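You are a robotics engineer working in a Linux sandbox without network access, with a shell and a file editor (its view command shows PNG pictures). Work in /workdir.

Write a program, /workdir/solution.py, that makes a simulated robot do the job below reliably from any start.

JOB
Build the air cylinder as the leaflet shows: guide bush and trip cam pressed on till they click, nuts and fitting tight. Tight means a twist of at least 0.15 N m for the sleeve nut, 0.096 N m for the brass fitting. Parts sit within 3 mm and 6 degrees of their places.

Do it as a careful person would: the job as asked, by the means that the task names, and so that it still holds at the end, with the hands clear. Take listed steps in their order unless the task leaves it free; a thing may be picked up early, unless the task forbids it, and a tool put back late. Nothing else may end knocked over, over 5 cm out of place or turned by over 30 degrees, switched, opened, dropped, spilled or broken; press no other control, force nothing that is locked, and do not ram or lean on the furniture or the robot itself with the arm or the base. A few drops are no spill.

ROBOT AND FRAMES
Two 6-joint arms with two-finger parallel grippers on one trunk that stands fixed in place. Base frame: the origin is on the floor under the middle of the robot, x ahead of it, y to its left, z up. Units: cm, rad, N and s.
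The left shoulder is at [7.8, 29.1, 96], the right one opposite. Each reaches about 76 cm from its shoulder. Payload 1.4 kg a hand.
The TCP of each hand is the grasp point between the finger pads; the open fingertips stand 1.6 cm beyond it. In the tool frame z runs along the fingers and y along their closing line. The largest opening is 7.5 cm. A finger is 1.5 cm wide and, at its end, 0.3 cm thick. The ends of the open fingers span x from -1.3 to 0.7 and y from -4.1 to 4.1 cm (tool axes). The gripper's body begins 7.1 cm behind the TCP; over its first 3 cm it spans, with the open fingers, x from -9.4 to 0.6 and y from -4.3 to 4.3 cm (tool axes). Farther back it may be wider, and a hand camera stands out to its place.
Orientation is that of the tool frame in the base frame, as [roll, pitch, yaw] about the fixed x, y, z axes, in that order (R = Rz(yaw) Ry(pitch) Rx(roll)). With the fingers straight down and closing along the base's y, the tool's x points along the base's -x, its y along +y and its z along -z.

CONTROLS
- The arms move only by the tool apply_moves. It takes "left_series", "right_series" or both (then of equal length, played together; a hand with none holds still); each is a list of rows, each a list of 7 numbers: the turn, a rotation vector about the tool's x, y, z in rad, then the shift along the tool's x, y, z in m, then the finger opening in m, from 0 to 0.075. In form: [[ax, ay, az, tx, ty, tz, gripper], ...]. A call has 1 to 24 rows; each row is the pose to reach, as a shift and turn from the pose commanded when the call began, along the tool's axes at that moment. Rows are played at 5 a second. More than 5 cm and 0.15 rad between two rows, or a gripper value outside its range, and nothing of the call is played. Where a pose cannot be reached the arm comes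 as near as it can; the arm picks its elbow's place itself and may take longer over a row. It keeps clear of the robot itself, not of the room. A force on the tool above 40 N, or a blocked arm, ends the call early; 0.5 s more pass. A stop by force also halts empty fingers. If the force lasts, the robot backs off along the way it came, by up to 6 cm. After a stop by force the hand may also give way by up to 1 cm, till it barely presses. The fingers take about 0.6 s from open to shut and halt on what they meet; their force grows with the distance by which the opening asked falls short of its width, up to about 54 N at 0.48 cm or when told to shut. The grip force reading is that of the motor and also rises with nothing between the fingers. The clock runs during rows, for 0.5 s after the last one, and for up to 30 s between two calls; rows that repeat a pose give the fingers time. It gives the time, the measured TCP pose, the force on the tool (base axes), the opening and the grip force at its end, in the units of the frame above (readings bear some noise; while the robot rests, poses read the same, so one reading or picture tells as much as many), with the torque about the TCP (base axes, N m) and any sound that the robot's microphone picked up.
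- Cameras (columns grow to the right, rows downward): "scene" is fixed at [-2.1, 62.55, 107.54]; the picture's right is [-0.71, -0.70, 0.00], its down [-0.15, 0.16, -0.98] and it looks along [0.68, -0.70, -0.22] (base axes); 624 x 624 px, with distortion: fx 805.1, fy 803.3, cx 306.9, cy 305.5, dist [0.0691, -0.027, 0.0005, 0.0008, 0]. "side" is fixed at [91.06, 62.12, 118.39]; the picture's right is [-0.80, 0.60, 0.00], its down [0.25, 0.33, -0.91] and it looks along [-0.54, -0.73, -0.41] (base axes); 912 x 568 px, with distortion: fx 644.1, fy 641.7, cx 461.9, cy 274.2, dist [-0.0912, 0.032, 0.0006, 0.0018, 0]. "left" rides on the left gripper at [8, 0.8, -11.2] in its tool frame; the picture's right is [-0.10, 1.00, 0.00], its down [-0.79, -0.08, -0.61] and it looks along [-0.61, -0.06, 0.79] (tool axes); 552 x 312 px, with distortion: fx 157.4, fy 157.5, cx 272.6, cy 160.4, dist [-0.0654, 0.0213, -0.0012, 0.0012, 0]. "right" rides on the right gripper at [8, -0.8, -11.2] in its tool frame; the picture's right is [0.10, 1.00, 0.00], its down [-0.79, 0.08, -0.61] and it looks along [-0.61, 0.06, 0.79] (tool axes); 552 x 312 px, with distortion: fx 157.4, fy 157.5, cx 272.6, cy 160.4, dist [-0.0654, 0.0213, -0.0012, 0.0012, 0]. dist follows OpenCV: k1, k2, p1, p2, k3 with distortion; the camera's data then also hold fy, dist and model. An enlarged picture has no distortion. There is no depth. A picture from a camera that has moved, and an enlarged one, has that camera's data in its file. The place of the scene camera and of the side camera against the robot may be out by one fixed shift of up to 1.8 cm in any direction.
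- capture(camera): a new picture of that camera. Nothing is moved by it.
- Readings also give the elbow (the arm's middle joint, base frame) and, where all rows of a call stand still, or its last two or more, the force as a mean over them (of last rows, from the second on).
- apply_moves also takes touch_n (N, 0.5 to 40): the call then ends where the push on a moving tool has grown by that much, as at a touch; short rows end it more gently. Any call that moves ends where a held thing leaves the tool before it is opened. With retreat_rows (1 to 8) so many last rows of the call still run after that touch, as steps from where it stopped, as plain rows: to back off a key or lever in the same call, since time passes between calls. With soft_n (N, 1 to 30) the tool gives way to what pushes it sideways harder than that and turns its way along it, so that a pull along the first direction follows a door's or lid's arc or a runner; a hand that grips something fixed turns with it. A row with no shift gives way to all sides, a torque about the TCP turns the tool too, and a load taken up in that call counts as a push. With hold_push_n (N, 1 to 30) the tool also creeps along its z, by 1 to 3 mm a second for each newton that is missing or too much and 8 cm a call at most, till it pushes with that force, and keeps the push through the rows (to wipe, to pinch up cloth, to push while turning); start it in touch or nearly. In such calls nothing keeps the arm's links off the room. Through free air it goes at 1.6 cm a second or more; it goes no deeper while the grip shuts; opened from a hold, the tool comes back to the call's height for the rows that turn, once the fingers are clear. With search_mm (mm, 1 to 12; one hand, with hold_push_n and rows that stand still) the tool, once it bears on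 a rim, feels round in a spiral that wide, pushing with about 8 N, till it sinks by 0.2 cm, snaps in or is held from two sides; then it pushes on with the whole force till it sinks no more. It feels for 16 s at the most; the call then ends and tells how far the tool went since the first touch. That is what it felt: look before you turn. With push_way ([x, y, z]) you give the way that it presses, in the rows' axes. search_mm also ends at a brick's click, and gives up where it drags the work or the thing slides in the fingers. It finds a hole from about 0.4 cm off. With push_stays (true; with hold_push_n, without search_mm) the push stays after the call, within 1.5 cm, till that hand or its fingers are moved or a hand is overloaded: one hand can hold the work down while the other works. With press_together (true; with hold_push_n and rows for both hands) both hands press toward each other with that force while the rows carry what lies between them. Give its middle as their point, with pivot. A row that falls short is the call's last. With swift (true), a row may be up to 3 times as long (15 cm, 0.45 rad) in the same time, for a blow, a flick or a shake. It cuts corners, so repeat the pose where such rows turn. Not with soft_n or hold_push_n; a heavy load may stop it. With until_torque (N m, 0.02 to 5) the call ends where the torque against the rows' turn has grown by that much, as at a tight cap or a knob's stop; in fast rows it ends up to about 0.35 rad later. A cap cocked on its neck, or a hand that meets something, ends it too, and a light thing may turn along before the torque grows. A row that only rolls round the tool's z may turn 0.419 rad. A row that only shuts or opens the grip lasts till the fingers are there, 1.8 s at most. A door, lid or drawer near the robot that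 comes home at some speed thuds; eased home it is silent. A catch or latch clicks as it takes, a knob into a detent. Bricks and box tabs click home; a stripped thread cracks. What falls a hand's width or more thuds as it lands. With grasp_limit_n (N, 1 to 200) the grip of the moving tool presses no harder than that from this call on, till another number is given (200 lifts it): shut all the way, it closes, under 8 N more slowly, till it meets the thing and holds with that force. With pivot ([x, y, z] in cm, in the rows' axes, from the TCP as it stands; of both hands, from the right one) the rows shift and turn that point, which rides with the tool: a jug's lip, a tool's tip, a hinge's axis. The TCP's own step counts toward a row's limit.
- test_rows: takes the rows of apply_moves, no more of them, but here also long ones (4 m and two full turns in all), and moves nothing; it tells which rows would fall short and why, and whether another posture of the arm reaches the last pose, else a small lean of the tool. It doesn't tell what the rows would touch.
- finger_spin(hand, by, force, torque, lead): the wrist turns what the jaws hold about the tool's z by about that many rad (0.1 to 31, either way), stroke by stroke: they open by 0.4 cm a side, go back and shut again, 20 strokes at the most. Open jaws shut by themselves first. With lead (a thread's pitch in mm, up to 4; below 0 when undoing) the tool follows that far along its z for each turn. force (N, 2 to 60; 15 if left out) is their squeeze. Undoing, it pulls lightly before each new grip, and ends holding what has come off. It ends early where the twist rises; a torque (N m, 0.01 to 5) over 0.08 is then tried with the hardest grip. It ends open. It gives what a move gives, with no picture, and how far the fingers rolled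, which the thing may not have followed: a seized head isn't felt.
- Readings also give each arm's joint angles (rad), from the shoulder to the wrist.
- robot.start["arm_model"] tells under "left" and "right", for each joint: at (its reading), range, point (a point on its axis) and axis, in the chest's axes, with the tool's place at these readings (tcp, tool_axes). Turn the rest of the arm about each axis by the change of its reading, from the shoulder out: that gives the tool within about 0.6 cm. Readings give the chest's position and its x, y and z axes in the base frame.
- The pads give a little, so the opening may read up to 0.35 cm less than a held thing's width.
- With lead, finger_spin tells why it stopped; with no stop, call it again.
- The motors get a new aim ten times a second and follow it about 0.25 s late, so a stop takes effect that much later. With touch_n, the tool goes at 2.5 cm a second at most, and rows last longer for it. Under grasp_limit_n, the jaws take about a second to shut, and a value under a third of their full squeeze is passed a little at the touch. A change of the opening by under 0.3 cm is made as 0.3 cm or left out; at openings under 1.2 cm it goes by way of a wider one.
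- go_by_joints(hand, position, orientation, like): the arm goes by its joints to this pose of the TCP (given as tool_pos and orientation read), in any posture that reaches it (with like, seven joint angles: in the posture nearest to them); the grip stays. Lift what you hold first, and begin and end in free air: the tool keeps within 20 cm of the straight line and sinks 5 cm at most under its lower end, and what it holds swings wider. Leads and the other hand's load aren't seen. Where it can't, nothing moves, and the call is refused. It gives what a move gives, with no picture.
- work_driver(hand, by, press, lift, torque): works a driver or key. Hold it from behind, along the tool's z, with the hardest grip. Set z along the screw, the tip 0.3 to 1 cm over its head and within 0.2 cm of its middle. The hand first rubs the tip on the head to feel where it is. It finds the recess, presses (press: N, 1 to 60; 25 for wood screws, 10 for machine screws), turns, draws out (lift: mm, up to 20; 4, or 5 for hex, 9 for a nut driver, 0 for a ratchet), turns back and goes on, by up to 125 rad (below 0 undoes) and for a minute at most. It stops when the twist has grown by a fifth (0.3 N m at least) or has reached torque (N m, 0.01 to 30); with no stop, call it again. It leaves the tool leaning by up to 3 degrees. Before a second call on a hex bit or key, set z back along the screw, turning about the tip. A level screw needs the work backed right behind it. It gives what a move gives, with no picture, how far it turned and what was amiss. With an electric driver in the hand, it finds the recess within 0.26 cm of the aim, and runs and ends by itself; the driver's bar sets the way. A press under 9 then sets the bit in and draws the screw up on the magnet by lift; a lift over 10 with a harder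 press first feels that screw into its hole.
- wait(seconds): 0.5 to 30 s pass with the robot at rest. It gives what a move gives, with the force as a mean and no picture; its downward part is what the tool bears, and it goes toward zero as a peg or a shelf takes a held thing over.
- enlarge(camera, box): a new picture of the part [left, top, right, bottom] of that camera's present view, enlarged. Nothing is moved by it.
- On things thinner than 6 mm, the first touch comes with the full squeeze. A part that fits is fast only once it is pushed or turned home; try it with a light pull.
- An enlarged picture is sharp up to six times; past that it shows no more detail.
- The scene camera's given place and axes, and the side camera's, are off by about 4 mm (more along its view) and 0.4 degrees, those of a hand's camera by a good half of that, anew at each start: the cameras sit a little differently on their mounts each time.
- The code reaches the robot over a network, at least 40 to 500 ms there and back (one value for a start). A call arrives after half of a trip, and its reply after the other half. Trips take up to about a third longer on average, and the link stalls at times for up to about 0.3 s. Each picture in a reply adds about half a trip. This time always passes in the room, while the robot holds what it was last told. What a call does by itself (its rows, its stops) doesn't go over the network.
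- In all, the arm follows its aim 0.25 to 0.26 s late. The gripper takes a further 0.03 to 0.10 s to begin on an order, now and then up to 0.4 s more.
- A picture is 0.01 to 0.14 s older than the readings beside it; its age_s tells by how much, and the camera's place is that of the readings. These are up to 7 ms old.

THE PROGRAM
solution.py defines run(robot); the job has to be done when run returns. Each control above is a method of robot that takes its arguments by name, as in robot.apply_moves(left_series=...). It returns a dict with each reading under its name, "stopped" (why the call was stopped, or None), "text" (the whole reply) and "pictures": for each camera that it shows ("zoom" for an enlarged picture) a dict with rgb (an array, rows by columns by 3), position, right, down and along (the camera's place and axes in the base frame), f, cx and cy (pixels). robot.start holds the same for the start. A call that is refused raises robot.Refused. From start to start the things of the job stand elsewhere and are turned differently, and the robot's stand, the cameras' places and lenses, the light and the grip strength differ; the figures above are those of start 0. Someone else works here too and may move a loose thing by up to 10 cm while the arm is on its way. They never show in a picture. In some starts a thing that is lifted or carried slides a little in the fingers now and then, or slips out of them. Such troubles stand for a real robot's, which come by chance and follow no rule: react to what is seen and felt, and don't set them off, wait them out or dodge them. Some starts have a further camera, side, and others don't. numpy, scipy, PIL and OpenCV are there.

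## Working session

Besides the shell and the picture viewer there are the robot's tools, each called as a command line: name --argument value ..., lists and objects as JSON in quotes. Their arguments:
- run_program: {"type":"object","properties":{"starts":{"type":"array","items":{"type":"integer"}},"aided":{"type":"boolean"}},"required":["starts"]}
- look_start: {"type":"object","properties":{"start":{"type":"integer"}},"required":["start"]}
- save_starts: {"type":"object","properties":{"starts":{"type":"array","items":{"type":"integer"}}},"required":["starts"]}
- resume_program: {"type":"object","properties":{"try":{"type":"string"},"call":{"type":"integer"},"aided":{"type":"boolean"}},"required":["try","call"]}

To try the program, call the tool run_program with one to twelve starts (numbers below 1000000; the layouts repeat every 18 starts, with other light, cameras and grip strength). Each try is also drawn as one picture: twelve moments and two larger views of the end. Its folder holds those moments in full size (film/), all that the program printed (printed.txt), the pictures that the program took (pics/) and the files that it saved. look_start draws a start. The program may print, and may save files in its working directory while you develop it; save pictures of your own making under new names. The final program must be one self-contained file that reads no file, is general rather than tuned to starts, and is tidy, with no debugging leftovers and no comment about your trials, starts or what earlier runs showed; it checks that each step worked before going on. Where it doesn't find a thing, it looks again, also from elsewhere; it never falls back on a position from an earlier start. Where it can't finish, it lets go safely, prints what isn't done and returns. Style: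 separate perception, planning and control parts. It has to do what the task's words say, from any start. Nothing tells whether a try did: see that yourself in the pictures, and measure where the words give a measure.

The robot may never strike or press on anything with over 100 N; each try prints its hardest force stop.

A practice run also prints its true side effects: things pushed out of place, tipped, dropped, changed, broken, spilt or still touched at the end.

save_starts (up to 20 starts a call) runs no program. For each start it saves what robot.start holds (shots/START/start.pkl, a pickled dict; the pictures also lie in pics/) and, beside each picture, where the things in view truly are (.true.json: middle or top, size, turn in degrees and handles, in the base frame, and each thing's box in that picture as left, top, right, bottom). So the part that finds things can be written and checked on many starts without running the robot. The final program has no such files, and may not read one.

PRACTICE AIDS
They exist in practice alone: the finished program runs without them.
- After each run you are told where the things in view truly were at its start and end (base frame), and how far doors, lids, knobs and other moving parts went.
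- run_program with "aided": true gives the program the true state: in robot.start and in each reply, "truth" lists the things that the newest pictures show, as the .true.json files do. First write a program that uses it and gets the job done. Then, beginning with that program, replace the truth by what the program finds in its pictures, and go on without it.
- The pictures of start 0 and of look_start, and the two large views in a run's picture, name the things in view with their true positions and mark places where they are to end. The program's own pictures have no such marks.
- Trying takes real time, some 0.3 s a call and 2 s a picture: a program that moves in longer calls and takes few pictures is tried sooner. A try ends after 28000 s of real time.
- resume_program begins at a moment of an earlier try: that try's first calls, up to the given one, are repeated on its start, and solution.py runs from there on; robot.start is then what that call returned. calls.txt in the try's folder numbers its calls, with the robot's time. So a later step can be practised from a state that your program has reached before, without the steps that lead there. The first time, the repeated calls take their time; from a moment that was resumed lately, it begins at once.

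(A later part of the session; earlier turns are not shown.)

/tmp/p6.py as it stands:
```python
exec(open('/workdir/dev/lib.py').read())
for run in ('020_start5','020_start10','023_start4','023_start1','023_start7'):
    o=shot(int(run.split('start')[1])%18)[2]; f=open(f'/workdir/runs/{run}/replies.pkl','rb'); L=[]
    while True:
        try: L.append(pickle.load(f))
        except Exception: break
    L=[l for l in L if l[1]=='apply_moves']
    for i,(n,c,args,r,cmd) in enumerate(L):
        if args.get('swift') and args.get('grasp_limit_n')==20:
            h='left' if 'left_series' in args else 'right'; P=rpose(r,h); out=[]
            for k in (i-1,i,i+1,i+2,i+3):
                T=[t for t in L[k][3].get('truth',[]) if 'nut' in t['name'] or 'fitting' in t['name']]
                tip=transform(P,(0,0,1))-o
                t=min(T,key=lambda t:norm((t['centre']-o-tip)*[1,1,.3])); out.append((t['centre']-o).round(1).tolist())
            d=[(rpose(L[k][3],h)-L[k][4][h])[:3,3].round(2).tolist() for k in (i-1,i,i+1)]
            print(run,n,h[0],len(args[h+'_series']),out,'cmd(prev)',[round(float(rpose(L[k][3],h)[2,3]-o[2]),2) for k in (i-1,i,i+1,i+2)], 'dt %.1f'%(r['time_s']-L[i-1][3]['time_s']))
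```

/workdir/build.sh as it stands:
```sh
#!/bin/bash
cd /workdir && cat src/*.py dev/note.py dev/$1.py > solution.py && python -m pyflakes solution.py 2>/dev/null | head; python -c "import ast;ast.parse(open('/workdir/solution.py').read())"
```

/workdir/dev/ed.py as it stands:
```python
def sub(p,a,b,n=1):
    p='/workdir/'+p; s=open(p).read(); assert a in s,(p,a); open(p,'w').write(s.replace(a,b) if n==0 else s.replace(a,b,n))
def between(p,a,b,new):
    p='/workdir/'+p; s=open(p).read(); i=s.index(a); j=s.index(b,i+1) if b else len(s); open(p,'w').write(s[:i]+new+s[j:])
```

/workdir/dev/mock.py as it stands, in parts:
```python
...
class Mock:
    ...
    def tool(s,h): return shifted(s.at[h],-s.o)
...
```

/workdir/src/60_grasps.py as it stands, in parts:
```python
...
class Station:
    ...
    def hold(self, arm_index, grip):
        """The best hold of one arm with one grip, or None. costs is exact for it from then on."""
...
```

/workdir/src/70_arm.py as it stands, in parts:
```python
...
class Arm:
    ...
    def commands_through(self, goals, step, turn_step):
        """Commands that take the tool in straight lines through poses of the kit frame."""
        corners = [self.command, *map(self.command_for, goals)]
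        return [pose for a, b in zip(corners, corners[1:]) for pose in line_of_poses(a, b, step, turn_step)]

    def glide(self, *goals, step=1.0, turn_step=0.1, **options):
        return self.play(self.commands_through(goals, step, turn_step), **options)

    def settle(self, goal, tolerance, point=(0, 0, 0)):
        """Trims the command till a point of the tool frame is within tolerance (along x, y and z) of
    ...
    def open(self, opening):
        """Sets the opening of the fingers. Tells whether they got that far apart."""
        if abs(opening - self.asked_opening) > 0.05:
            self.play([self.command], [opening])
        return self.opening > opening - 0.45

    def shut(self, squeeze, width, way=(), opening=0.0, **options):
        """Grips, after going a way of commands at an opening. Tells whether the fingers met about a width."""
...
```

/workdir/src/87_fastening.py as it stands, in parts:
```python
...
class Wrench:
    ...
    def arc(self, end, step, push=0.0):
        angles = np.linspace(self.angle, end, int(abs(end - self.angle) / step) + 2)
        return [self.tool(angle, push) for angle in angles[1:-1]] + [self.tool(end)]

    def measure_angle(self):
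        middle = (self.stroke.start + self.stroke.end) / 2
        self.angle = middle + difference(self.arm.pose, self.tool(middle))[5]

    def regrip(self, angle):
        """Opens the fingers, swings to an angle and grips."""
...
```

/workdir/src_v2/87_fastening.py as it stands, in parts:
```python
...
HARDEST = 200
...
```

```bash
cd /workdir && sed -i "s/'020_start5','020_start10',//" /tmp/p6.py && python3 /tmp/p6.py | cut -c1-220; grep -n "#64[0-6] " runs/023_start4/log.txt | cut -c1-200
```

```text
023_start4 526 l 8 [[2.2, 2.2, 15.7], [2.2, 2.2, 15.7], [2.2, 2.2, 15.6], [2.2, 2.2, 15.6], [2.2, 2.2, 15.6]] cmd(prev) [17.82, 17.61, 17.56, 17.71] dt 3.0
023_start4 644 r 8 [[2.2, -2.2, 15.7], [2.0, -2.2, 16.4], [2.2, -2.5, 16.4], [2.1, -2.3, 16.3], [2.2, -2.5, 16.5]] cmd(prev) [18.61, 18.02, 17.76, 17.89] dt 2.8
023_start4 796 r 8 [[2.2, -2.2, 15.7], [2.2, -2.2, 15.7], [2.2, -2.2, 15.6], [2.2, -2.2, 15.6], [2.2, -2.2, 15.6]] cmd(prev) [18.72, 17.87, 17.5, 17.42] dt 3.2
023_start4 868 l 8 [[-2.2, 2.1, 15.7], [-2.2, 2.1, 15.7], [-2.2, 2.1, 15.6], [-2.2, 2.1, 15.6], [-2.2, 2.1, 15.6]] cmd(prev) [17.5, 17.34, 17.25, 17.34] dt 3.2
023_start4 940 r 9 [[-2.2, -2.3, 15.7], [-2.2, -2.3, 15.7], [-2.2, -2.3, 15.6], [-2.2, -2.3, 15.6], [-2.2, -2.3, 15.6]] cmd(prev) [18.44, 17.8, 17.53, 17.43] dt 3.9
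023_start4 1282 r 6 [[-0.1, -6.5, 4.4], [-0.1, -6.5, 4.4], [-0.1, -6.5, 4.4], [-0.1, -6.5, 4.4], [-0.1, -6.5, 4.4]] cmd(prev) [6.01, 5.44, 6.52, 5.07] dt 2.9
023_start1 455 r 10 [[2.2, 2.2, 15.7], [2.2, 2.2, 15.7], [2.2, 2.2, 15.6], [2.2, 2.2, 15.6], [2.2, 2.2, 15.6]] cmd(prev) [17.59, 17.39, 17.84, 17.4] dt 3.6
023_start1 525 l 9 [[2.2, -2.2, 15.7], [2.2, -2.2, 15.7], [2.2, -2.2, 15.6], [2.2, -2.2, 15.6], [2.2, -2.2, 15.6]] cmd(prev) [18.06, 18.06, 17.63, 18.07] dt 3.3
023_start1 632 l 9 [[-2.2, 2.2, 15.7], [-2.2, 2.2, 15.7], [-2.2, 2.2, 15.6], [-2.2, 2.2, 15.6], [-2.2, 2.2, 15.6]] cmd(prev) [17.82, 17.8, 17.46, 17.75] dt 3.6
023_start1 716 r 11 [[-2.2, -2.2, 15.7], [-2.2, -2.2, 15.7], [-2.2, -2.2, 15.6], [-2.2, -2.2, 15.6], [-2.2, -2.2, 15.6]] cmd(prev) [17.53, 17.57, 17.76, 17.81] dt 3.9
023_start1 1052 r 6 [[0.0, -6.4, 4.4], [0.0, -6.4, 4.4], [0.0, -6.4, 4.4], [0.0, -6.4, 4.4], [0.0, -6.4, 4.4]] cmd(prev) [5.05, 5.22, 5.05, 5.19] dt 2.7
023_start7 659 r 9 [[2.2, 2.2, 15.7], [2.2, 2.2, 15.7], [2.2, 2.2, 15.6], [2.2, 2.2, 15.6], [2.2, 2.2, 15.6]] cmd(prev) [17.25, 17.52, 17.23, 17.45] dt 3.4
023_start7 734 l 8 [[2.2, -2.2, 15.7], [2.2, -2.2, 15.7], [2.2, -2.2, 15.7], [2.2, -2.2, 15.7], [2.2, -2.2, 15.6]] cmd(prev) [17.84, 18.02, 17.74, 18.08] dt 3.3
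023_start7 825 r 11 [[-2.2, 2.2, 15.7], [-2.2, 2.2, 15.7], [-2.2, 2.2, 15.6], [-2.2, 2.2, 15.6], [-2.2, 2.2, 15.6]] cmd(prev) [17.12, 17.43, 17.15, 17.23] dt 3.6
023_start7 896 r 8 [[-2.2, -2.2, 15.7], [-2.2, -2.2, 15.7], [-2.2, -2.2, 15.6], [-2.2, -2.2, 15.6], [-2.2, -2.2, 15.6]] cmd(prev) [17.61, 17.45, 17.58, 17.39] dt 3.0
023_start7 1226 r 6 [[0.0, -6.4, 4.4], [0.0, -6.4, 4.4], [0.0, -6.4, 4.4], [0.0, -6.4, 4.4], [0.0, -6.4, 4.4]] cmd(prev) [5.66, 5.69, 5.33, 5.6] dt 3.1
457:1973  963 #640 lying sleeve nut merit 0.99 [ 0.013  0.048  0.009  0.016 -0.001 -0.   ] | at [ 2.24 -2.17 15.66] tilt 0.5 | true [ 2.2 -2.2 15.7] tilt 0
458:1975  967 #642 settle right [ 0.056  0.085 -0.015]
459:1977  968 #643 settle right [0.076 0.038 0.033]
460:1983  971 #644 grip width 2.15 of 2.20 force 16.6
461:1988  976 #645 turn 2.35 total 2.4 height 0.55 limit 0.12 False off [ 0.017 -0.016 -0.186] F [-1.5, -1.7, -1.3] T [0.02, -0.04, -0.01] | true [ 2.2 -2.5 16.4] yaw 103.0 tilt 1 
462:1996  979 #646 grip width 2.07 of 2.20 force 55.3
```

```bash
cd /workdir && python3 - <<'E'
exec(open('dev/ed.py').read())
between('src/87_fastening.py','    def regrip(self, angle):','        self.measure_angle()\n        if not gripped','''    def regrip(self, angle):
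        """Opens the fingers, swings to an angle and grips; gently, while the part may still come off its thread."""
        arm, stroke = self.arm, self.stroke
        if self.loose and self.turned < 1.5:
            arm.open(stroke.opening)
            if self.turned:
                arm.glide(*self.arc(angle, 0.1))
                arm.settle(self.tool(angle), (0.12, 0.12, 0.15))
            gripped = arm.shut(20, stroke.hold.width)
        else:
            way = [arm.command, *arm.commands_through(self.arc(angle, 0.25), 3.0, 0.3)]
            gripped = arm.shut(HARDEST, stroke.hold.width, way + way[-1:] * 4, stroke.opening, swift=True)
''')
E
sed -n 28,62p src/87_fastening.py; export OMP_NUM_THREADS=1 OPENBLAS_NUM_THREADS=1; time python3 dev/mock.py 0.0 9 3; ./build.sh e15
```

```text
    def measure_angle(self):
        middle = (self.stroke.start + self.stroke.end) / 2
        self.angle = middle + difference(self.arm.pose, self.tool(middle))[5]

    def regrip(self, angle):
        """Opens the fingers, swings to an angle and grips; gently, while the part may still come off its thread."""
        arm, stroke = self.arm, self.stroke
        if self.loose and self.turned < 1.5:
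            arm.open(stroke.opening)
            if self.turned:
                arm.glide(*self.arc(angle, 0.1))
                arm.settle(self.tool(angle), (0.12, 0.12, 0.15))
            gripped = arm.shut(20, stroke.hold.width)
        else:
            way = [arm.command, *arm.commands_through(self.arc(angle, 0.25), 3.0, 0.3)]
            gripped = arm.shut(HARDEST, stroke.hold.width, way + way[-1:] * 4, stroke.opening, swift=True)
        self.measure_angle()
        if not gripped:
            raise Setback(f"the fingers did not close on the {self.part.kind.name}")

    def turn(self, start, torque, most=np.inf):
        """Makes one stroke from an angle, of at most so much. Gives its length and whether the torque ended it."""
        self.regrip(start)
        start, push = self.angle, 0.25 if self.loose and self.turned < 4 else 0.12
        self.arm.glide(*self.arc(max(self.stroke.end, start - most), 0.135, push), turn_step=0.149, until_torque=torque)
        self.measure_angle()
        length, stop = max(0.0, start - self.angle), self.arm.stop
        self.turned, self.height = self.turned + length, max(0.0, self.height - length * PITCH / (2 * np.pi))
        note("turn", "%.2f total %.1f height %.2f" % (length, self.turned, self.height), "limit %.2f" % torque, bool(stop), "off", difference(self.arm.pose, self.tool(self.angle))[:3], "F", self.arm.reading("wrist_force"), "T", self.arm.reading("torque"), trace_truth(self.part.kind, self.part.pose, self.arm))
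        if stop and "torque" not in stop and "out of reach" not in stop:
            raise Setback(f"a stroke on the {self.part.kind.name} was stopped")
        return length, "torque" in stop

    def let_go(self):
9 143s sim 1766s calls 1279 surveys 1 ok [] hits {} ['lodged', 'lodged'] 
    The cylinder is built. 
3 197s sim 1615s calls 1183 surveys 1 ok [] hits {743: -0.32} [] 
    The cylinder is built. 
real	3m18.304s
user	5m34.447s
sys	0m1.774s
```

run_program --starts '[36,49,38,47,48,42,70,62,45,39,50,51]' --aided true

```text
start 36: the program ran to its end; ended at 2756 s after 1672 calls; force stops 0; side effects: none; picture: runs/024_start36/film.png
truly, at the start (base frame, cm): buffer ring middle [42.3, 17.9, 75.3], turned -109.0 degrees; cylinder barrel middle [51.5, 25.0, 79.0], turned -35.0 degrees; rodded piston middle [71.1, 12.4, 81.0], turned -96.0 degrees; return spring middle [68.8, 2.8, 77.8], turned -57.0 degrees; front cap middle [65.3, 26.4, 76.4], turned 15.0 degrees; nylon washer middle [46.6, 8.8, 75.9], turned -90.0 degrees; nylon washer middle [46.6, 3.6, 75.9], turned -90.0 degrees; nylon washer middle [46.6, -1.6, 75.9], turned -90.0 degrees; nylon washer middle [46.6, -6.8, 75.9], turned -90.0 degrees; guide bush middle [51.8, 18.8, 75.7], turned 175.0 degrees; sleeve nut middle [52.6, -13.0, 75.9], turned -133.0 degrees; sleeve nut middle [41.9, 2.6, 75.9], turned -62.0 degrees; sleeve nut middle [67.3, -15.7, 75.9], turned -155.0 degrees; sleeve nut middle [41.7, -21.5, 75.9], turned -164.0 degrees; trip cam middle [35.6, -5.9, 75.2], turned 131.0 degrees; brass fitting middle [39.8, -11.3, 75.7], turned -85.0 degrees
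truly, at the end (base frame, cm): buffer ring middle [59.2, 1.0, 78.5], turned -93.0 degrees; cylinder barrel middle [59.3, 1.0, 82.2], turned -17.0 degrees; rodded piston middle [59.3, 1.0, 85.2], turned -100.0 degrees; return spring middle [59.2, 0.9, 83.4], turned -42.0 degrees; front cap middle [59.3, 1.0, 87.6], turned 0.0 degrees; nylon washer middle [57.0, 3.3, 88.2], turned -30.0 degrees; nylon washer middle [61.5, 3.2, 88.2], turned -167.0 degrees; nylon washer middle [61.4, -1.2, 88.2], turned -79.0 degrees; nylon washer middle [57.0, -1.2, 88.2], turned -149.0 degrees; guide bush middle [59.3, 1.0, 89.2], turned -175.0 degrees; sleeve nut middle [61.4, 3.2, 89.9], turned -96.0 degrees; sleeve nut middle [61.4, -1.2, 89.9], turned -124.0 degrees; sleeve nut middle [57.0, 3.2, 89.9], turned 131.0 degrees; sleeve nut middle [57.0, -1.2, 89.9], turned 129.0 degrees; trip cam middle [59.3, 1.0, 91.6], turned -168.0 degrees; brass fitting middle [59.2, -5.4, 79.0], turned -143.0 degrees
Setback: the sleeve nut slipped out of the fingers.
Setback: the sleeve nut slipped out of the fingers.
Setback: the sleeve nut slipped out of the fingers.
Setback: the trip cam is not where it should be.
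The cylinder is built.

start 49: the program ran to its end; ended at 3275 s after 1558 calls; force stops 0; side effects: none; picture: runs/024_start49/film.png
truly, at the start (base frame, cm): buffer ring middle [41.9, -11.9, 75.3], turned -44.0 degrees; cylinder barrel middle [69.4, -5.3, 79.0], turned -180.0 degrees; rodded piston middle [62.4, 6.8, 81.0], turned -47.0 degrees; return spring middle [66.7, -22.3, 77.8], turned -157.0 degrees; front cap middle [54.1, 1.0, 76.4], turned -90.0 degrees; nylon washer middle [46.6, -6.2, 75.9], turned -90.0 degrees; nylon washer middle [46.6, -11.4, 75.9], turned -90.0 degrees; nylon washer middle [46.6, -16.6, 75.9], turned -90.0 degrees; nylon washer middle [46.6, -21.8, 75.9], turned -90.0 degrees; guide bush middle [35.4, 9.8, 74.9], turned -79.0 degrees; sleeve nut middle [45.2, -2.8, 75.9], turned -5.0 degrees; sleeve nut middle [50.3, -13.3, 75.9], turned 164.0 degrees; sleeve nut middle [49.1, -26.0, 75.9], turned 167.0 degrees; sleeve nut middle [46.1, -33.4, 75.9], turned 44.0 degrees; trip cam middle [56.8, -38.9, 76.0], turned -123.0 degrees; brass fitting middle [70.1, -26.6, 75.7], turned -53.0 degrees
truly, at the end (base frame, cm): buffer ring middle [59.2, -14.0, 78.5], turned -37.0 degrees; cylinder barrel middle [59.2, -14.0, 82.2], turned 178.0 degrees; rodded piston middle [59.2, -14.0, 85.2], turned -103.0 degrees; return spring middle [59.1, -14.0, 83.4], turned -151.0 degrees; front cap middle [59.2, -14.1, 87.6], turned -90.0 degrees; nylon washer middle [57.0, -11.8, 88.2], turned 169.0 degrees; nylon washer middle [61.4, -11.9, 88.2], turned -136.0 degrees; nylon washer middle [61.3, -16.3, 88.2], turned -127.0 degrees; nylon washer middle [56.9, -16.3, 88.2], turned -149.0 degrees; guide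 bush middle [59.2, -14.1, 89.2], turned 125.0 degrees; sleeve nut middle [61.3, -11.9, 89.9], turned -148.0 degrees; sleeve nut middle [56.9, -11.8, 89.9], turned 102.0 degrees; sleeve nut middle [61.3, -16.3, 89.9], turned -148.0 degrees; sleeve nut middle [56.9, -16.2, 89.9], turned 172.0 degrees; trip cam middle [59.2, -14.0, 91.6], turned -41.0 degrees; brass fitting middle [59.1, -20.4, 79.0], turned 164.0 degrees
Setback: the fingers met something on their way down.
Setback: the fingers met something on their way down.
Setback: the fingers did not close on the barrel.
The cylinder is built.

start 38: the program did not end by itself; ended at 909 s after 493 calls; force stops 0; side effects: none; picture: runs/024_start38/film.png
truly, at the start (base frame, cm): buffer ring middle [37.4, 14.7, 75.3], turned 32.0 degrees; cylinder barrel middle [72.9, 33.9, 76.2], turned 99.0 degrees; rodded piston middle [43.7, 30.9, 81.0], turned -105.0 degrees; return spring middle [63.0, 23.7, 77.8], turned -64.0 degrees; front cap middle [49.1, 21.0, 76.4], turned -90.0 degrees; nylon washer middle [41.6, 13.8, 75.9], turned -90.0 degrees; nylon washer middle [41.6, 8.6, 75.9], turned -90.0 degrees; nylon washer middle [41.6, 3.4, 75.9], turned -90.0 degrees; nylon washer middle [41.6, -1.8, 75.9], turned -90.0 degrees; guide bush middle [35.4, 23.4, 75.7], turned 66.0 degrees; sleeve nut middle [48.4, -13.3, 75.9], turned -77.0 degrees; sleeve nut middle [37.6, 7.2, 75.9], turned -88.0 degrees; sleeve nut middle [66.8, 12.8, 75.9], turned -68.0 degrees; sleeve nut middle [45.9, 0.1, 75.9], turned 77.0 degrees; trip cam middle [44.3, -5.2, 76.0], turned 92.0 degrees; brass fitting middle [63.7, -3.0, 75.7], turned -2.0 degrees
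truly, at the end (base frame, cm): buffer ring middle [54.1, 6.0, 78.5], turned -13.0 degrees; cylinder barrel middle [54.1, 6.0, 82.2], turned -122.0 degrees; rodded piston middle [54.2, 5.9, 85.2], turned -47.0 degrees; return spring middle [54.1, 6.0, 83.4], turned -142.0 degrees; front cap middle [54.1, 5.9, 87.6], turned 0.0 degrees; nylon washer middle [51.9, 8.2, 88.2], turned -45.0 degrees; nylon washer middle [56.3, 8.2, 88.2], turned 180.0 degrees; nylon washer middle [56.3, 3.8, 88.2], turned -135.0 degrees; nylon washer middle [51.9, 3.8, 88.2], turned -89.0 degrees; guide bush middle [54.1, 5.9, 89.2], turned 43.0 degrees; sleeve nut middle [48.6, -13.3, 75.9], turned 12.0 degrees; sleeve nut middle [37.9, 7.2, 75.9], turned 2.0 degrees; sleeve nut middle [67.0, 12.9, 75.9], turned 21.0 degrees; sleeve nut middle [46.1, 0.1, 75.9], turned -12.0 degrees; trip cam middle [44.3, -5.2, 76.0], turned 92.0 degrees; brass fitting middle [63.7, -2.7, 75.7], turned 87.0 degrees

start 47: the program ran to its end; ended at 2761 s after 1411 calls; force stops 0; side effects: none; picture: runs/024_start47/film.png
truly, at the start (base frame, cm): buffer ring middle [45.0, 22.7, 75.3], turned -72.0 degrees; cylinder barrel middle [48.2, 12.7, 79.0], turned -68.0 degrees; rodded piston middle [60.2, 10.5, 81.0], turned 162.0 degrees; return spring middle [36.5, 15.8, 77.8], turned 153.0 degrees; front cap middle [63.6, 0.4, 76.4], turned 95.0 degrees; nylon washer middle [41.6, 3.8, 75.9], turned -90.0 degrees; nylon washer middle [41.6, -1.4, 75.9], turned -90.0 degrees; nylon washer middle [41.6, -6.6, 75.9], turned -90.0 degrees; nylon washer middle [41.6, -11.8, 75.9], turned -90.0 degrees; guide bush middle [61.1, 19.1, 75.7], turned -129.0 degrees; sleeve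 nut middle [37.6, 2.3, 75.9], turned 7.0 degrees; sleeve nut middle [36.0, -21.0, 75.9], turned 92.0 degrees; sleeve nut middle [31.8, -4.5, 75.5], turned -150.0 degrees; sleeve nut middle [61.1, -17.4, 75.9], turned 0.0 degrees; trip cam middle [36.0, -13.4, 76.0], turned -112.0 degrees; brass fitting middle [57.3, -22.4, 75.7], turned 146.0 degrees
truly, at the end (base frame, cm): buffer ring middle [54.2, -4.1, 78.5], turned -38.0 degrees; cylinder barrel middle [54.2, -4.1, 82.2], turned -76.0 degrees; rodded piston middle [54.3, -4.1, 85.2], turned 168.0 degrees; return spring middle [54.2, -4.0, 83.4], turned 144.0 degrees; front cap middle [54.2, -4.1, 87.6], turned 90.0 degrees; nylon washer middle [52.0, -1.9, 88.2], turned -78.0 degrees; nylon washer middle [56.4, -1.9, 88.2], turned -46.0 degrees; nylon washer middle [56.4, -6.3, 88.2], turned -135.0 degrees; nylon washer middle [52.0, -6.3, 88.2], turned -136.0 degrees; guide bush middle [54.2, -4.1, 89.2], turned -121.0 degrees; sleeve nut middle [56.4, -6.3, 89.9], turned -133.0 degrees; sleeve nut middle [52.0, -6.3, 89.9], turned -170.0 degrees; sleeve nut middle [52.0, -1.9, 89.9], turned 10.0 degrees; sleeve nut middle [56.4, -1.9, 89.9], turned 139.0 degrees; trip cam middle [54.3, -4.1, 91.6], turned -71.0 degrees; brass fitting middle [54.2, -10.5, 79.0], turned -61.0 degrees
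Setback: the piston slipped out of the fingers.
Setback: the trip cam does not click.
The cylinder is built.

start 48: the program ran to its end; ended at 2826 s after 1405 calls; force stops 0; side effects: none; picture: runs/024_start48/film.png
truly, at the start (base frame, cm): buffer ring middle [36.3, 16.7, 75.3], turned -180.0 degrees; cylinder barrel middle [48.7, 14.3, 79.0], turned 21.0 degrees; rodded piston middle [52.2, 25.1, 81.0], turned 165.0 degrees; return spring middle [34.8, 2.6, 77.8], turned 33.0 degrees; front cap middle [58.1, 15.4, 76.4], turned 103.0 degrees; nylon washer middle [41.6, 8.8, 75.9], turned -90.0 degrees; nylon washer middle [41.6, 3.6, 75.9], turned -90.0 degrees; nylon washer middle [41.6, -1.6, 75.9], turned -90.0 degrees; nylon washer middle [41.6, -6.8, 75.9], turned -90.0 degrees; guide bush middle [46.8, -5.6, 75.7], turned -1.0 degrees; sleeve nut middle [58.1, -13.2, 75.9], turned 105.0 degrees; sleeve nut middle [57.2, -18.1, 75.9], turned -91.0 degrees; sleeve nut middle [64.8, -17.6, 75.9], turned 53.0 degrees; sleeve nut middle [36.6, -21.9, 75.9], turned -110.0 degrees; trip cam middle [31.7, -10.8, 75.2], turned -131.0 degrees; brass fitting middle [46.8, 7.3, 75.7], turned 40.0 degrees
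truly, at the end (base frame, cm): buffer ring middle [54.3, 1.0, 78.5], turned 151.0 degrees; cylinder barrel middle [54.3, 1.0, 82.2], turned 17.0 degrees; rodded piston middle [54.3, 1.0, 85.2], turned 79.0 degrees; return spring middle [54.3, 1.0, 83.4], turned 38.0 degrees; front cap middle [54.3, 1.0, 87.6], turned 180.0 degrees; nylon washer middle [52.1, 3.3, 88.2], turned -80.0 degrees; nylon washer middle [56.5, 3.2, 88.2], turned -180.0 degrees; nylon washer middle [56.5, -1.1, 88.2], turned 27.0 degrees; nylon washer middle [52.0, -1.3, 88.2], turned -121.0 degrees; guide bush middle [54.3, 1.0, 89.2], turned -8.0 degrees; sleeve nut middle [52.1, 3.2, 89.9], turned 165.0 degrees; sleeve nut middle [56.5, 3.2, 89.9], turned 93.0 degrees; sleeve nut middle [56.5, -1.2, 89.9], turned -133.0 degrees; sleeve nut middle [52.1, -1.2, 89.9], turned 139.0 degrees; trip cam middle [54.3, 1.0, 91.6], turned 160.0 degrees; brass fitting middle [54.3, -5.4, 79.0], turned -24.0 degrees
The cylinder is built.

start 42: the program crashed; ended at 4086 s after 2643 calls; force stops 0; side effects: ram fitting is still touched; picture: runs/024_start42/film.png
truly, at the start (base frame, cm): buffer ring middle [34.3, -6.4, 75.3], turned -135.0 degrees; cylinder barrel middle [38.2, 25.9, 78.6], turned 5.0 degrees; rodded piston middle [62.4, 8.1, 81.0], turned -178.0 degrees; return spring middle [68.3, 23.3, 77.0], turned -98.0 degrees; front cap middle [46.6, 20.4, 76.4], turned -91.0 degrees; nylon washer middle [41.6, 3.8, 75.9], turned -90.0 degrees; nylon washer middle [41.6, -1.4, 75.9], turned -90.0 degrees; nylon washer middle [41.6, -6.6, 75.9], turned -90.0 degrees; nylon washer middle [41.6, -11.8, 75.9], turned -90.0 degrees; guide bush middle [63.7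, 13.2, 75.7], turned 79.0 degrees; sleeve nut middle [64.4, -23.2, 75.9], turned -22.0 degrees; sleeve nut middle [46.8, 1.5, 75.9], turned 92.0 degrees; sleeve nut middle [36.9, -16.4, 75.9], turned 14.0 degrees; sleeve nut middle [50.1, -17.2, 75.9], turned -100.0 degrees; trip cam middle [35.3, -21.4, 76.0], turned -152.0 degrees; brass fitting middle [46.2, -3.9, 75.7], turned 36.0 degrees
truly, at the end (base frame, cm): buffer ring middle [54.2, -4.0, 78.5], turned 157.0 degrees; cylinder barrel middle [54.3, -4.1, 82.2], turned -74.0 degrees; rodded piston middle [54.2, -4.1, 85.2], turned 102.0 degrees; return spring middle [54.2, -4.1, 83.4], turned -173.0 degrees; front cap middle [54.2, -4.1, 87.6], turned -90.0 degrees; nylon washer middle [52.0, -1.8, 88.2], turned -12.0 degrees; nylon washer middle [56.4, -1.8, 88.2], turned 179.0 degrees; nylon washer middle [52.1, -6.2, 88.2], turned -104.0 degrees; guide bush middle [54.2, -4.1, 89.2], turned 38.0 degrees; sleeve nut middle [56.4, -6.2, 89.9], turned -112.0 degrees; sleeve nut middle [52.0, -6.2, 89.9], turned 133.0 degrees; sleeve nut middle [52.0, -1.8, 89.9], turned 151.0 degrees; sleeve nut middle [56.4, -1.8, 89.9], turned 137.0 degrees; trip cam middle [54.2, -4.1, 91.6], turned -131.0 degrees; brass fitting middle [48.8, 14.1, 78.6], turned 120.0 degrees; cylinder kit board middle [50.7, -4.0, 75.1], turned -90.0 degrees
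yet in its place.
Setback: the brass fitting is not yet in its place.
Traceback (most recent call last):
  File "solution.py", line 3033, in run
    _plain_run(robot)
    ~~~~~~~~~~^^^^^^^
  File "solution.py", line 2861, in run
    if not job.carry_out(action):
           ~~~~~~~~~~~~~^^^^^^^^
  File "solution.py", line 2772, in carry_out
    action()
    ~~~~~~^^
  File "solution.py", line 2837, in screw_on
    part = self.put_in(place)
  File "solution.py", line 2815, in put_in
    self.handler.deliver(target)
    ~~~~~~~~~~~~~~~~~~~~^^^^^^^^
  File "solution.py", line 2456, in deliver
    if not any(self.inspector.see_held(arm, place) for _ in range(2)) and place:
           ~~~^^^^^^^^^^^^^^^^^^^^^^^^^^^^^^^^^^^^^^^^^^^^^^^^^^^^^^^
  File "solution.py", line 2456, in <genexpr>
    if not any(self.inspector.see_held(arm, place) for _ in range(2)) and place:
               ~~~~~~~~~~~~~~~~~~~~~~~^^^^^^^^^^^^
  File "solution.py", line 2335, in see_held
    views, tool, best, best_merit = self.eyes.on(arm, points), arm.pose, None, -1
                                    ~~~~~~~~~~~~^^^^^^^^^^^^^
  File "solution.py", line 2207, in on
    return self.from_hand(arm, choose_boxes) + self.from_fixed(points)
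           ~~~~~~~~~~~~~~^^^^^^^^^^^^^^^^^^^
  File "solution.py", line 2156, in from_hand
    views = self.steady_views(arm, choose_boxes, others + [(shape, arm.pose @ place) for shape, place in own])
  File "solution.py", line 2146, in steady_views
    views = [wide] + [self.enlarge(wide, box) for box in choose_boxes(wide)]
                      ~~~~~~~~~~~~^^^^^^^^^^^
  File "solution.py", line 2107, in enlarge
    return View(view.camera, self.picture(view.camera, box), view.pose, view.blockers)
                             ~~~~~~~~~~~~^^^^^^^^^^^^^^^^^^
  File "solution.py", line 2100, in picture
    picture = self.rig.call("enlarge", camera=camera, box=[int(round(edge)) for edge in box])["pictures"]["zoom"]
              ~~~~~~~~~~~~~^^^^^^^^^^^^^^^^^^^^^^^^^^^^^^^^^^^^^^^^^^^^^^^^^^^^^^^^^^^^^^^^^^
  File "solution.py", line 2050, in call
    trace_call(self, control, arguments, reply)
    ~~~~~~~~~~^^^^^^^^^^^^^^^^^^^^^^^^^^^^^^^^^
  File "solution.py", line 3012, in trace_call
    raise RuntimeError("dev stop")
RuntimeError: dev stop

start 70: the program ran to its end; ended at 2595 s after 1375 calls; force stops 0; side effects: none; picture: runs/024_start70/film.png
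truly, at the start (base frame, cm): buffer ring middle [65.8, 15.2, 75.3], turned 76.0 degrees; cylinder barrel middle [37.1, 17.3, 79.0], turned -41.0 degrees; rodded piston middle [65.0, 27.8, 81.0], turned -41.0 degrees; return spring middle [44.0, 20.6, 77.8], turned -149.0 degrees; front cap middle [51.2, 15.8, 76.4], turned 117.0 degrees; nylon washer middle [41.6, 8.8, 75.9], turned -90.0 degrees; nylon washer middle [41.6, 3.6, 75.9], turned -90.0 degrees; nylon washer middle [41.6, -1.6, 75.9], turned -90.0 degrees; nylon washer middle [41.6, -6.8, 75.9], turned -90.0 degrees; guide bush middle [35.1, 26.3, 75.7], turned -54.0 degrees; sleeve nut middle [34.2, -0.3, 75.9], turned -116.0 degrees; sleeve nut middle [36.0, -20.8, 75.9], turned 134.0 degrees; sleeve nut middle [66.3, -5.6, 75.9], turned 36.0 degrees; sleeve nut middle [45.3, -5.2, 75.9], turned 81.0 degrees; trip cam middle [63.8, -22.4, 76.0], turned 6.0 degrees; brass fitting middle [44.1, 14.9, 75.7], turned 46.0 degrees
truly, at the end (base frame, cm): buffer ring middle [53.9, 0.8, 78.5], turned 21.0 degrees; cylinder barrel middle [53.9, 0.8, 82.2], turned -97.0 degrees; rodded piston middle [53.9, 0.8, 85.2], turned -56.0 degrees; return spring middle [53.9, 0.8, 83.4], turned 178.0 degrees; front cap middle [54.0, 0.9, 87.6], turned 89.0 degrees; nylon washer middle [51.8, 3.0, 88.2], turned -12.0 degrees; nylon washer middle [56.2, 3.0, 88.2], turned 179.0 degrees; nylon washer middle [56.1, -1.3, 88.2], turned -113.0 degrees; nylon washer middle [51.7, -1.4, 88.2], turned -136.0 degrees; guide bush middle [54.0, 0.9, 89.2], turned -150.0 degrees; sleeve nut middle [56.1, -1.4, 89.9], turned -114.0 degrees; sleeve nut middle [51.7, -1.3, 89.9], turned 111.0 degrees; sleeve nut middle [51.7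, 3.1, 89.9], turned 164.0 degrees; sleeve nut middle [56.1, 3.0, 89.9], turned 117.0 degrees; trip cam middle [53.9, 0.8, 91.6], turned 48.0 degrees; brass fitting middle [53.8, -5.5, 79.0], turned -83.0 degrees
Setback: the buffer ring has moved in the fingers.
The cylinder is built.

start 62: the simulator could not run this start; take another

start 45: the program ran to its end; ended at 2806 s after 1402 calls; force stops 0; side effects: none; picture: runs/024_start45/film.png
truly, at the start (base frame, cm): buffer ring middle [50.9, 9.8, 75.3], turned -170.0 degrees; cylinder barrel middle [60.1, 4.6, 79.0], turned -12.0 degrees; rodded piston middle [59.1, -4.1, 81.0], turned 144.0 degrees; return spring middle [32.1, 23.2, 77.8], turned 107.0 degrees; front cap middle [37.6, 10.6, 76.4], turned 104.0 degrees; nylon washer middle [36.6, 3.8, 75.9], turned -90.0 degrees; nylon washer middle [36.6, -1.4, 75.9], turned -90.0 degrees; nylon washer middle [36.6, -6.6, 75.9], turned -90.0 degrees; nylon washer middle [36.6, -11.8, 75.9], turned -90.0 degrees; guide bush middle [32.2, 18.5, 75.7], turned -113.0 degrees; sleeve nut middle [34.6, -25.9, 75.9], turned -114.0 degrees; sleeve nut middle [61.3, -15.9, 75.9], turned 88.0 degrees; sleeve nut middle [31.4, 4.7, 75.9], turned 170.0 degrees; sleeve nut middle [30.1, -11.7, 75.8], turned 22.0 degrees; trip cam middle [38.6, -16.6, 76.0], turned 33.0 degrees; brass fitting middle [45.3, -18.5, 75.7], turned -143.0 degrees
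truly, at the end (base frame, cm): buffer ring middle [49.2, -3.9, 78.5], turned 71.0 degrees; cylinder barrel middle [49.2, -3.9, 82.2], turned 29.0 degrees; rodded piston middle [49.2, -3.9, 85.2], turned 160.0 degrees; return spring middle [49.2, -4.0, 83.4], turned 100.0 degrees; front cap middle [49.2, -3.9, 87.6], turned 0.0 degrees; nylon washer middle [47.0, -1.7, 88.2], turned -56.0 degrees; nylon washer middle [51.4, -1.7, 88.2], turned 168.0 degrees; nylon washer middle [51.4, -6.1, 88.2], turned 168.0 degrees; nylon washer middle [47.0, -6.2, 88.2], turned -142.0 degrees; guide bush middle [49.3, -4.0, 89.2], turned -143.0 degrees; sleeve nut middle [47.0, -6.1, 89.9], turned 139.0 degrees; sleeve nut middle [51.4, -1.7, 89.9], turned 93.0 degrees; sleeve nut middle [47.0, -1.7, 89.9], turned 107.0 degrees; sleeve nut middle [51.4, -6.1, 89.9], turned 112.0 degrees; trip cam middle [49.2, -3.9, 91.6], turned -176.0 degrees; brass fitting middle [49.2, -10.3, 79.0], turned -103.0 degrees
Setback: the fingers met something on their way down.
Setback: the fingers did not close on the sleeve nut.
Setback: the fingers did not close on the sleeve nut.
The cylinder is built.

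start 39: the program crashed; ended at 1741 s after 987 calls; force stops 0; side effects: none; picture: runs/024_start39/film.png
truly, at the start (base frame, cm): buffer ring middle [20.8, 15.3, 75.3], turned -118.0 degrees; cylinder barrel middle [50.7, -1.0, 79.0], turned 8.0 degrees; rodded piston middle [47.5, 20.9, 81.0], turned -80.0 degrees; return spring middle [25.5, 25.9, 77.1], turned -170.0 degrees; front cap middle [36.5, 12.3, 76.4], turned -108.0 degrees; nylon washer middle [26.6, 3.8, 75.9], turned -90.0 degrees; nylon washer middle [26.6, -1.4, 75.9], turned -90.0 degrees; nylon washer middle [26.6, -6.6, 75.9], turned -90.0 degrees; nylon washer middle [26.6, -11.8, 75.9], turned -90.0 degrees; guide bush middle [21.5, -1.9, 75.7], turned 103.0 degrees; sleeve nut middle [49.0, -10.5, 75.9], turned 135.0 degrees; sleeve nut middle [31.4, -7.5, 75.9], turned -19.0 degrees; sleeve nut middle [24.0, -24.4, 75.9], turned -76.0 degrees; sleeve nut middle [18.3, -29.1, 75.3], turned 161.0 degrees; trip cam middle [35.5, -27.4, 76.0], turned 28.0 degrees; brass fitting middle [22.6, -20.3, 75.7], turned 80.0 degrees
truly, at the end (base frame, cm): buffer ring middle [39.1, -4.1, 78.5], turned 15.0 degrees; cylinder barrel middle [39.1, -4.0, 82.2], turned 85.0 degrees; rodded piston middle [39.1, -4.0, 85.2], turned -48.0 degrees; return spring middle [39.1, -4.0, 83.4], turned 143.0 degrees; front cap middle [39.1, -4.0, 87.6], turned -90.0 degrees; nylon washer middle [37.0, -1.8, 88.2], turned -31.0 degrees; nylon washer middle [41.3, -1.8, 88.2], turned -150.0 degrees; nylon washer middle [41.3, -6.3, 88.2], turned 105.0 degrees; nylon washer middle [36.9, -6.2, 88.2], turned -135.0 degrees; guide bush middle [39.1, -4.0, 89.2], turned -61.0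 degrees; sleeve nut middle [36.9, -1.8, 90.0], turned 132.0 degrees; sleeve nut middle [41.3, -1.8, 90.0], turned -113.0 degrees; sleeve nut middle [41.3, -6.2, 90.0], turned -100.0 degrees; sleeve nut middle [18.2, -29.2, 75.3], turned -155.0 degrees; trip cam middle [35.5, -27.4, 76.0], turned 28.0 degrees; brass fitting middle [22.8, -20.0, 75.7], turned 51.0 degrees
~~~~~~~~~~^^^^^^^^^^^^^^^^^^^
  File "solution.py", line 1979, in travel
    if not self.sweep([self.chain.angles(self.command), *corners[1:]]):
           ~~~~~~~~~~^^^^^^^^^^^^^^^^^^^^^^^^^^^^^^^^^^^^^^^^^^^^^^^^^
  File "solution.py", line 1969, in sweep
    return self.play(commands)
           ~~~~~~~~~^^^^^^^^^^
  File "solution.py", line 1929, in play
    reply = self.rig.call("apply_moves", **{f"{self.side}_series": np.array(rows).tolist()}, **options)
  File "solution.py", line 2050, in call
    trace_call(self, control, arguments, reply)
    ~~~~~~~~~~^^^^^^^^^^^^^^^^^^^^^^^^^^^^^^^^^
  File "solution.py", line 3012, in trace_call
    raise RuntimeError("dev stop")
RuntimeError: dev stop

During handling of the above exception, another exception occurred:

Traceback (most recent call last):
  File "solution.py", line 3033, in run
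    _plain_run(robot)
    ~~~~~~~~~~^^^^^^^
  File "solution.py", line 2861, in run
    if not job.carry_out(action):
           ~~~~~~~~~~~~~^^^^^^^^
  File "solution.py", line 2772, in carry_out
    action()
    ~~~~~~^^
  File "solution.py", line 2837, in screw_on
    part = self.put_in(place)
  File "solution.py", line 2814, in put_in
    if arm or self.handler.take(part, source):
              ~~~~~~~~~~~~~~~~~^^^^^^^^^^^^^^
  File "solution.py", line 2441, in take
    with self.visit(hold):
         ~~~~~~~~~~^^^^^^
  File "solution.py", line 2395, in visit
    arm.glide(shifted(arm.pose, Z_AXIS * way_up[2]), step=0.9)
    ~~~~~~~~~^^^^^^^^^^^^^^^^^^^^^^^^^^^^^^^^^^^^^^^^^^^^^^^^^
  File "solution.py", line 1992, in glide
    return self.play(self.commands_through(goals, step, turn_step), **options)
           ~~~~~~~~~^^^^^^^^^^^^^^^^^^^^^^^^^^^^^^^^^^^^^^^^^^^^^^^^^^^^^^^^^^
  File "solution.py", line 1929, in play
    reply = self.rig.call("apply_moves", **{f"{self.side}_series": np.array(rows).tolist()}, **options)
  File "solution.py", line 2050, in call
    trace_call(self, control, arguments, reply)
    ~~~~~~~~~~^^^^^^^^^^^^^^^^^^^^^^^^^^^^^^^^^
  File "solution.py", line 3012, in trace_call
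    raise RuntimeError("dev stop")
RuntimeError: dev stop

start 50: the program did not end by itself; ended at 205 s after 150 calls; force stops 0; side effects: none; picture: runs/024_start50/film.png
truly, at the start (base frame, cm): buffer ring middle [31.6, 14.9, 75.0], turned 98.0 degrees; cylinder barrel middle [41.2, 15.6, 78.7], turned -12.0 degrees; rodded piston middle [54.0, -9.0, 81.0], turned -27.0 degrees; return spring middle [34.2, -26.6, 77.8], turned 0.0 degrees; front cap middle [53.0, 9.5, 76.4], turned 90.0 degrees; nylon washer middle [31.6, -6.2, 75.9], turned -90.0 degrees; nylon washer middle [31.6, -11.4, 75.9], turned -90.0 degrees; nylon washer middle [31.6, -16.6, 75.9], turned -90.0 degrees; nylon washer middle [31.6, -21.8, 75.9], turned -90.0 degrees; guide bush middle [47.0, 10.2, 75.7], turned -131.0 degrees; sleeve nut middle [56.3, -33.3, 75.9], turned -3.0 degrees; sleeve nut middle [47.6, -26.8, 75.9], turned 37.0 degrees; sleeve nut middle [35.9, 2.2, 75.9], turned 37.0 degrees; sleeve nut middle [22.3, -13.0, 75.2], turned -147.0 degrees; trip cam middle [40.7, -28.4, 76.0], turned -127.0 degrees; brass fitting middle [27.3, -27.0, 75.7], turned -9.0 degrees
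truly, at the end (base frame, cm): buffer ring middle [44.1, -14.0, 78.5], turned -70.0 degrees; cylinder barrel middle [44.1, -14.0, 82.2], turned 1.0 degrees; rodded piston middle [54.0, -9.0, 81.0], turned -27.0 degrees; return spring middle [34.2, -26.6, 77.8], turned 0.0 degrees; front cap middle [53.0, 9.5, 76.4], turned 90.0 degrees; nylon washer middle [31.6, -6.2, 75.9], turned -90.0 degrees; nylon washer middle [31.6, -11.4, 75.9], turned -90.0 degrees; nylon washer middle [31.6, -16.6, 75.9], turned -90.0 degrees; nylon washer middle [31.6, -21.8, 75.9], turned -90.0 degrees; guide bush middle [47.0, 10.2, 75.7], turned -131.0 degrees; sleeve nut middle [56.3, -33.3, 75.9], turned -3.0 degrees; sleeve nut middle [47.6, -26.8, 75.9], turned 37.0 degrees; sleeve nut middle [35.9, 2.2, 75.9], turned 37.0 degrees; sleeve nut middle [22.5, -13.2, 75.1], turned -95.0 degrees; trip cam middle [40.7, -28.4, 76.0], turned -127.0 degrees; brass fitting middle [27.3, -27.0, 75.7], turned -9.0 degrees

start 51: the simulator could not run this start; take another
```

```bash
cd /workdir; ls runs | grep 024; for r in runs/024_*; do echo $r $(tail -1 $r/log.txt 2>/dev/null| cut -c1-100); done; tail -5 runs/024_start38/printed.txt runs/024_start50/printed.txt; free -m; dmesg 2>/dev/null | tail -3
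```

```text
024_start36
024_start38
024_start39
024_start42
024_start45
024_start47
024_start48
024_start49
024_start50
024_start51
024_start62
024_start70
runs/024_start36 6970 2756 #1672 travel right 2 q [-0.225 -0.411 1.121 1.181 -0.033 -0.013] lag [ 0.04 -0.181 -0.0
runs/024_start38 1910 907 #493 misfit sleeve nut 63.54
runs/024_start39 4844 1740 #987 reply: None {'right hand out of reach, approached as far as the arm can': "row 1 (
runs/024_start42 8998 4085 #2641 travel left 2 q [-0.293 0.964 1.145 1.003 -0.015 -0.883] lag [ 0.059 -0.002 0.11
runs/024_start45 7265 2806 #1402 travel right 2 q [-0.2 -0.421 1.135 1.178 -0.01 -0.003] lag [-0.083 0.128 -0.1
runs/024_start47 6964 2761 #1411 travel right 2 q [-0.205 -0.4 1.103 1.197 -0.008 -0.007] lag [ 0.077 -0.068 -0.0
runs/024_start48 7233 2826 #1405 travel right 2 q [-0.224 -0.411 1.127 1.176 -0.037 -0.015] lag [ 0.153 -0.13 -0.1
runs/024_start49 8012 3275 #1558 travel right 2 q [-0.172 -0.394 1.086 1.206 0.029 0.009] lag [ 0.059 0.287 0.1
runs/024_start50 679 204 #150 misfit barrel 1.08
runs/024_start51 4000 1246 #850 find front cap False [(0.24, [0.4, 1.9, 5.0], [0.1, -1.0, 0.1]), (0.29, [-1.3, 0.2, 5
runs/024_start62 3423 1258 #752 misfit sleeve nut 12.27
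runs/024_start70 6711 2595 #1375 travel right 2 q [-0.219 -0.792 1.701 1.196 -0.02 -0.011] lag [ 0.225 -0.126 -0.0
               total        used        free      shared  buff/cache   available
Mem:            3984         375        2933          13         920        3608
Swap:              0           0           0tail: option used in invalid context -- 5
```

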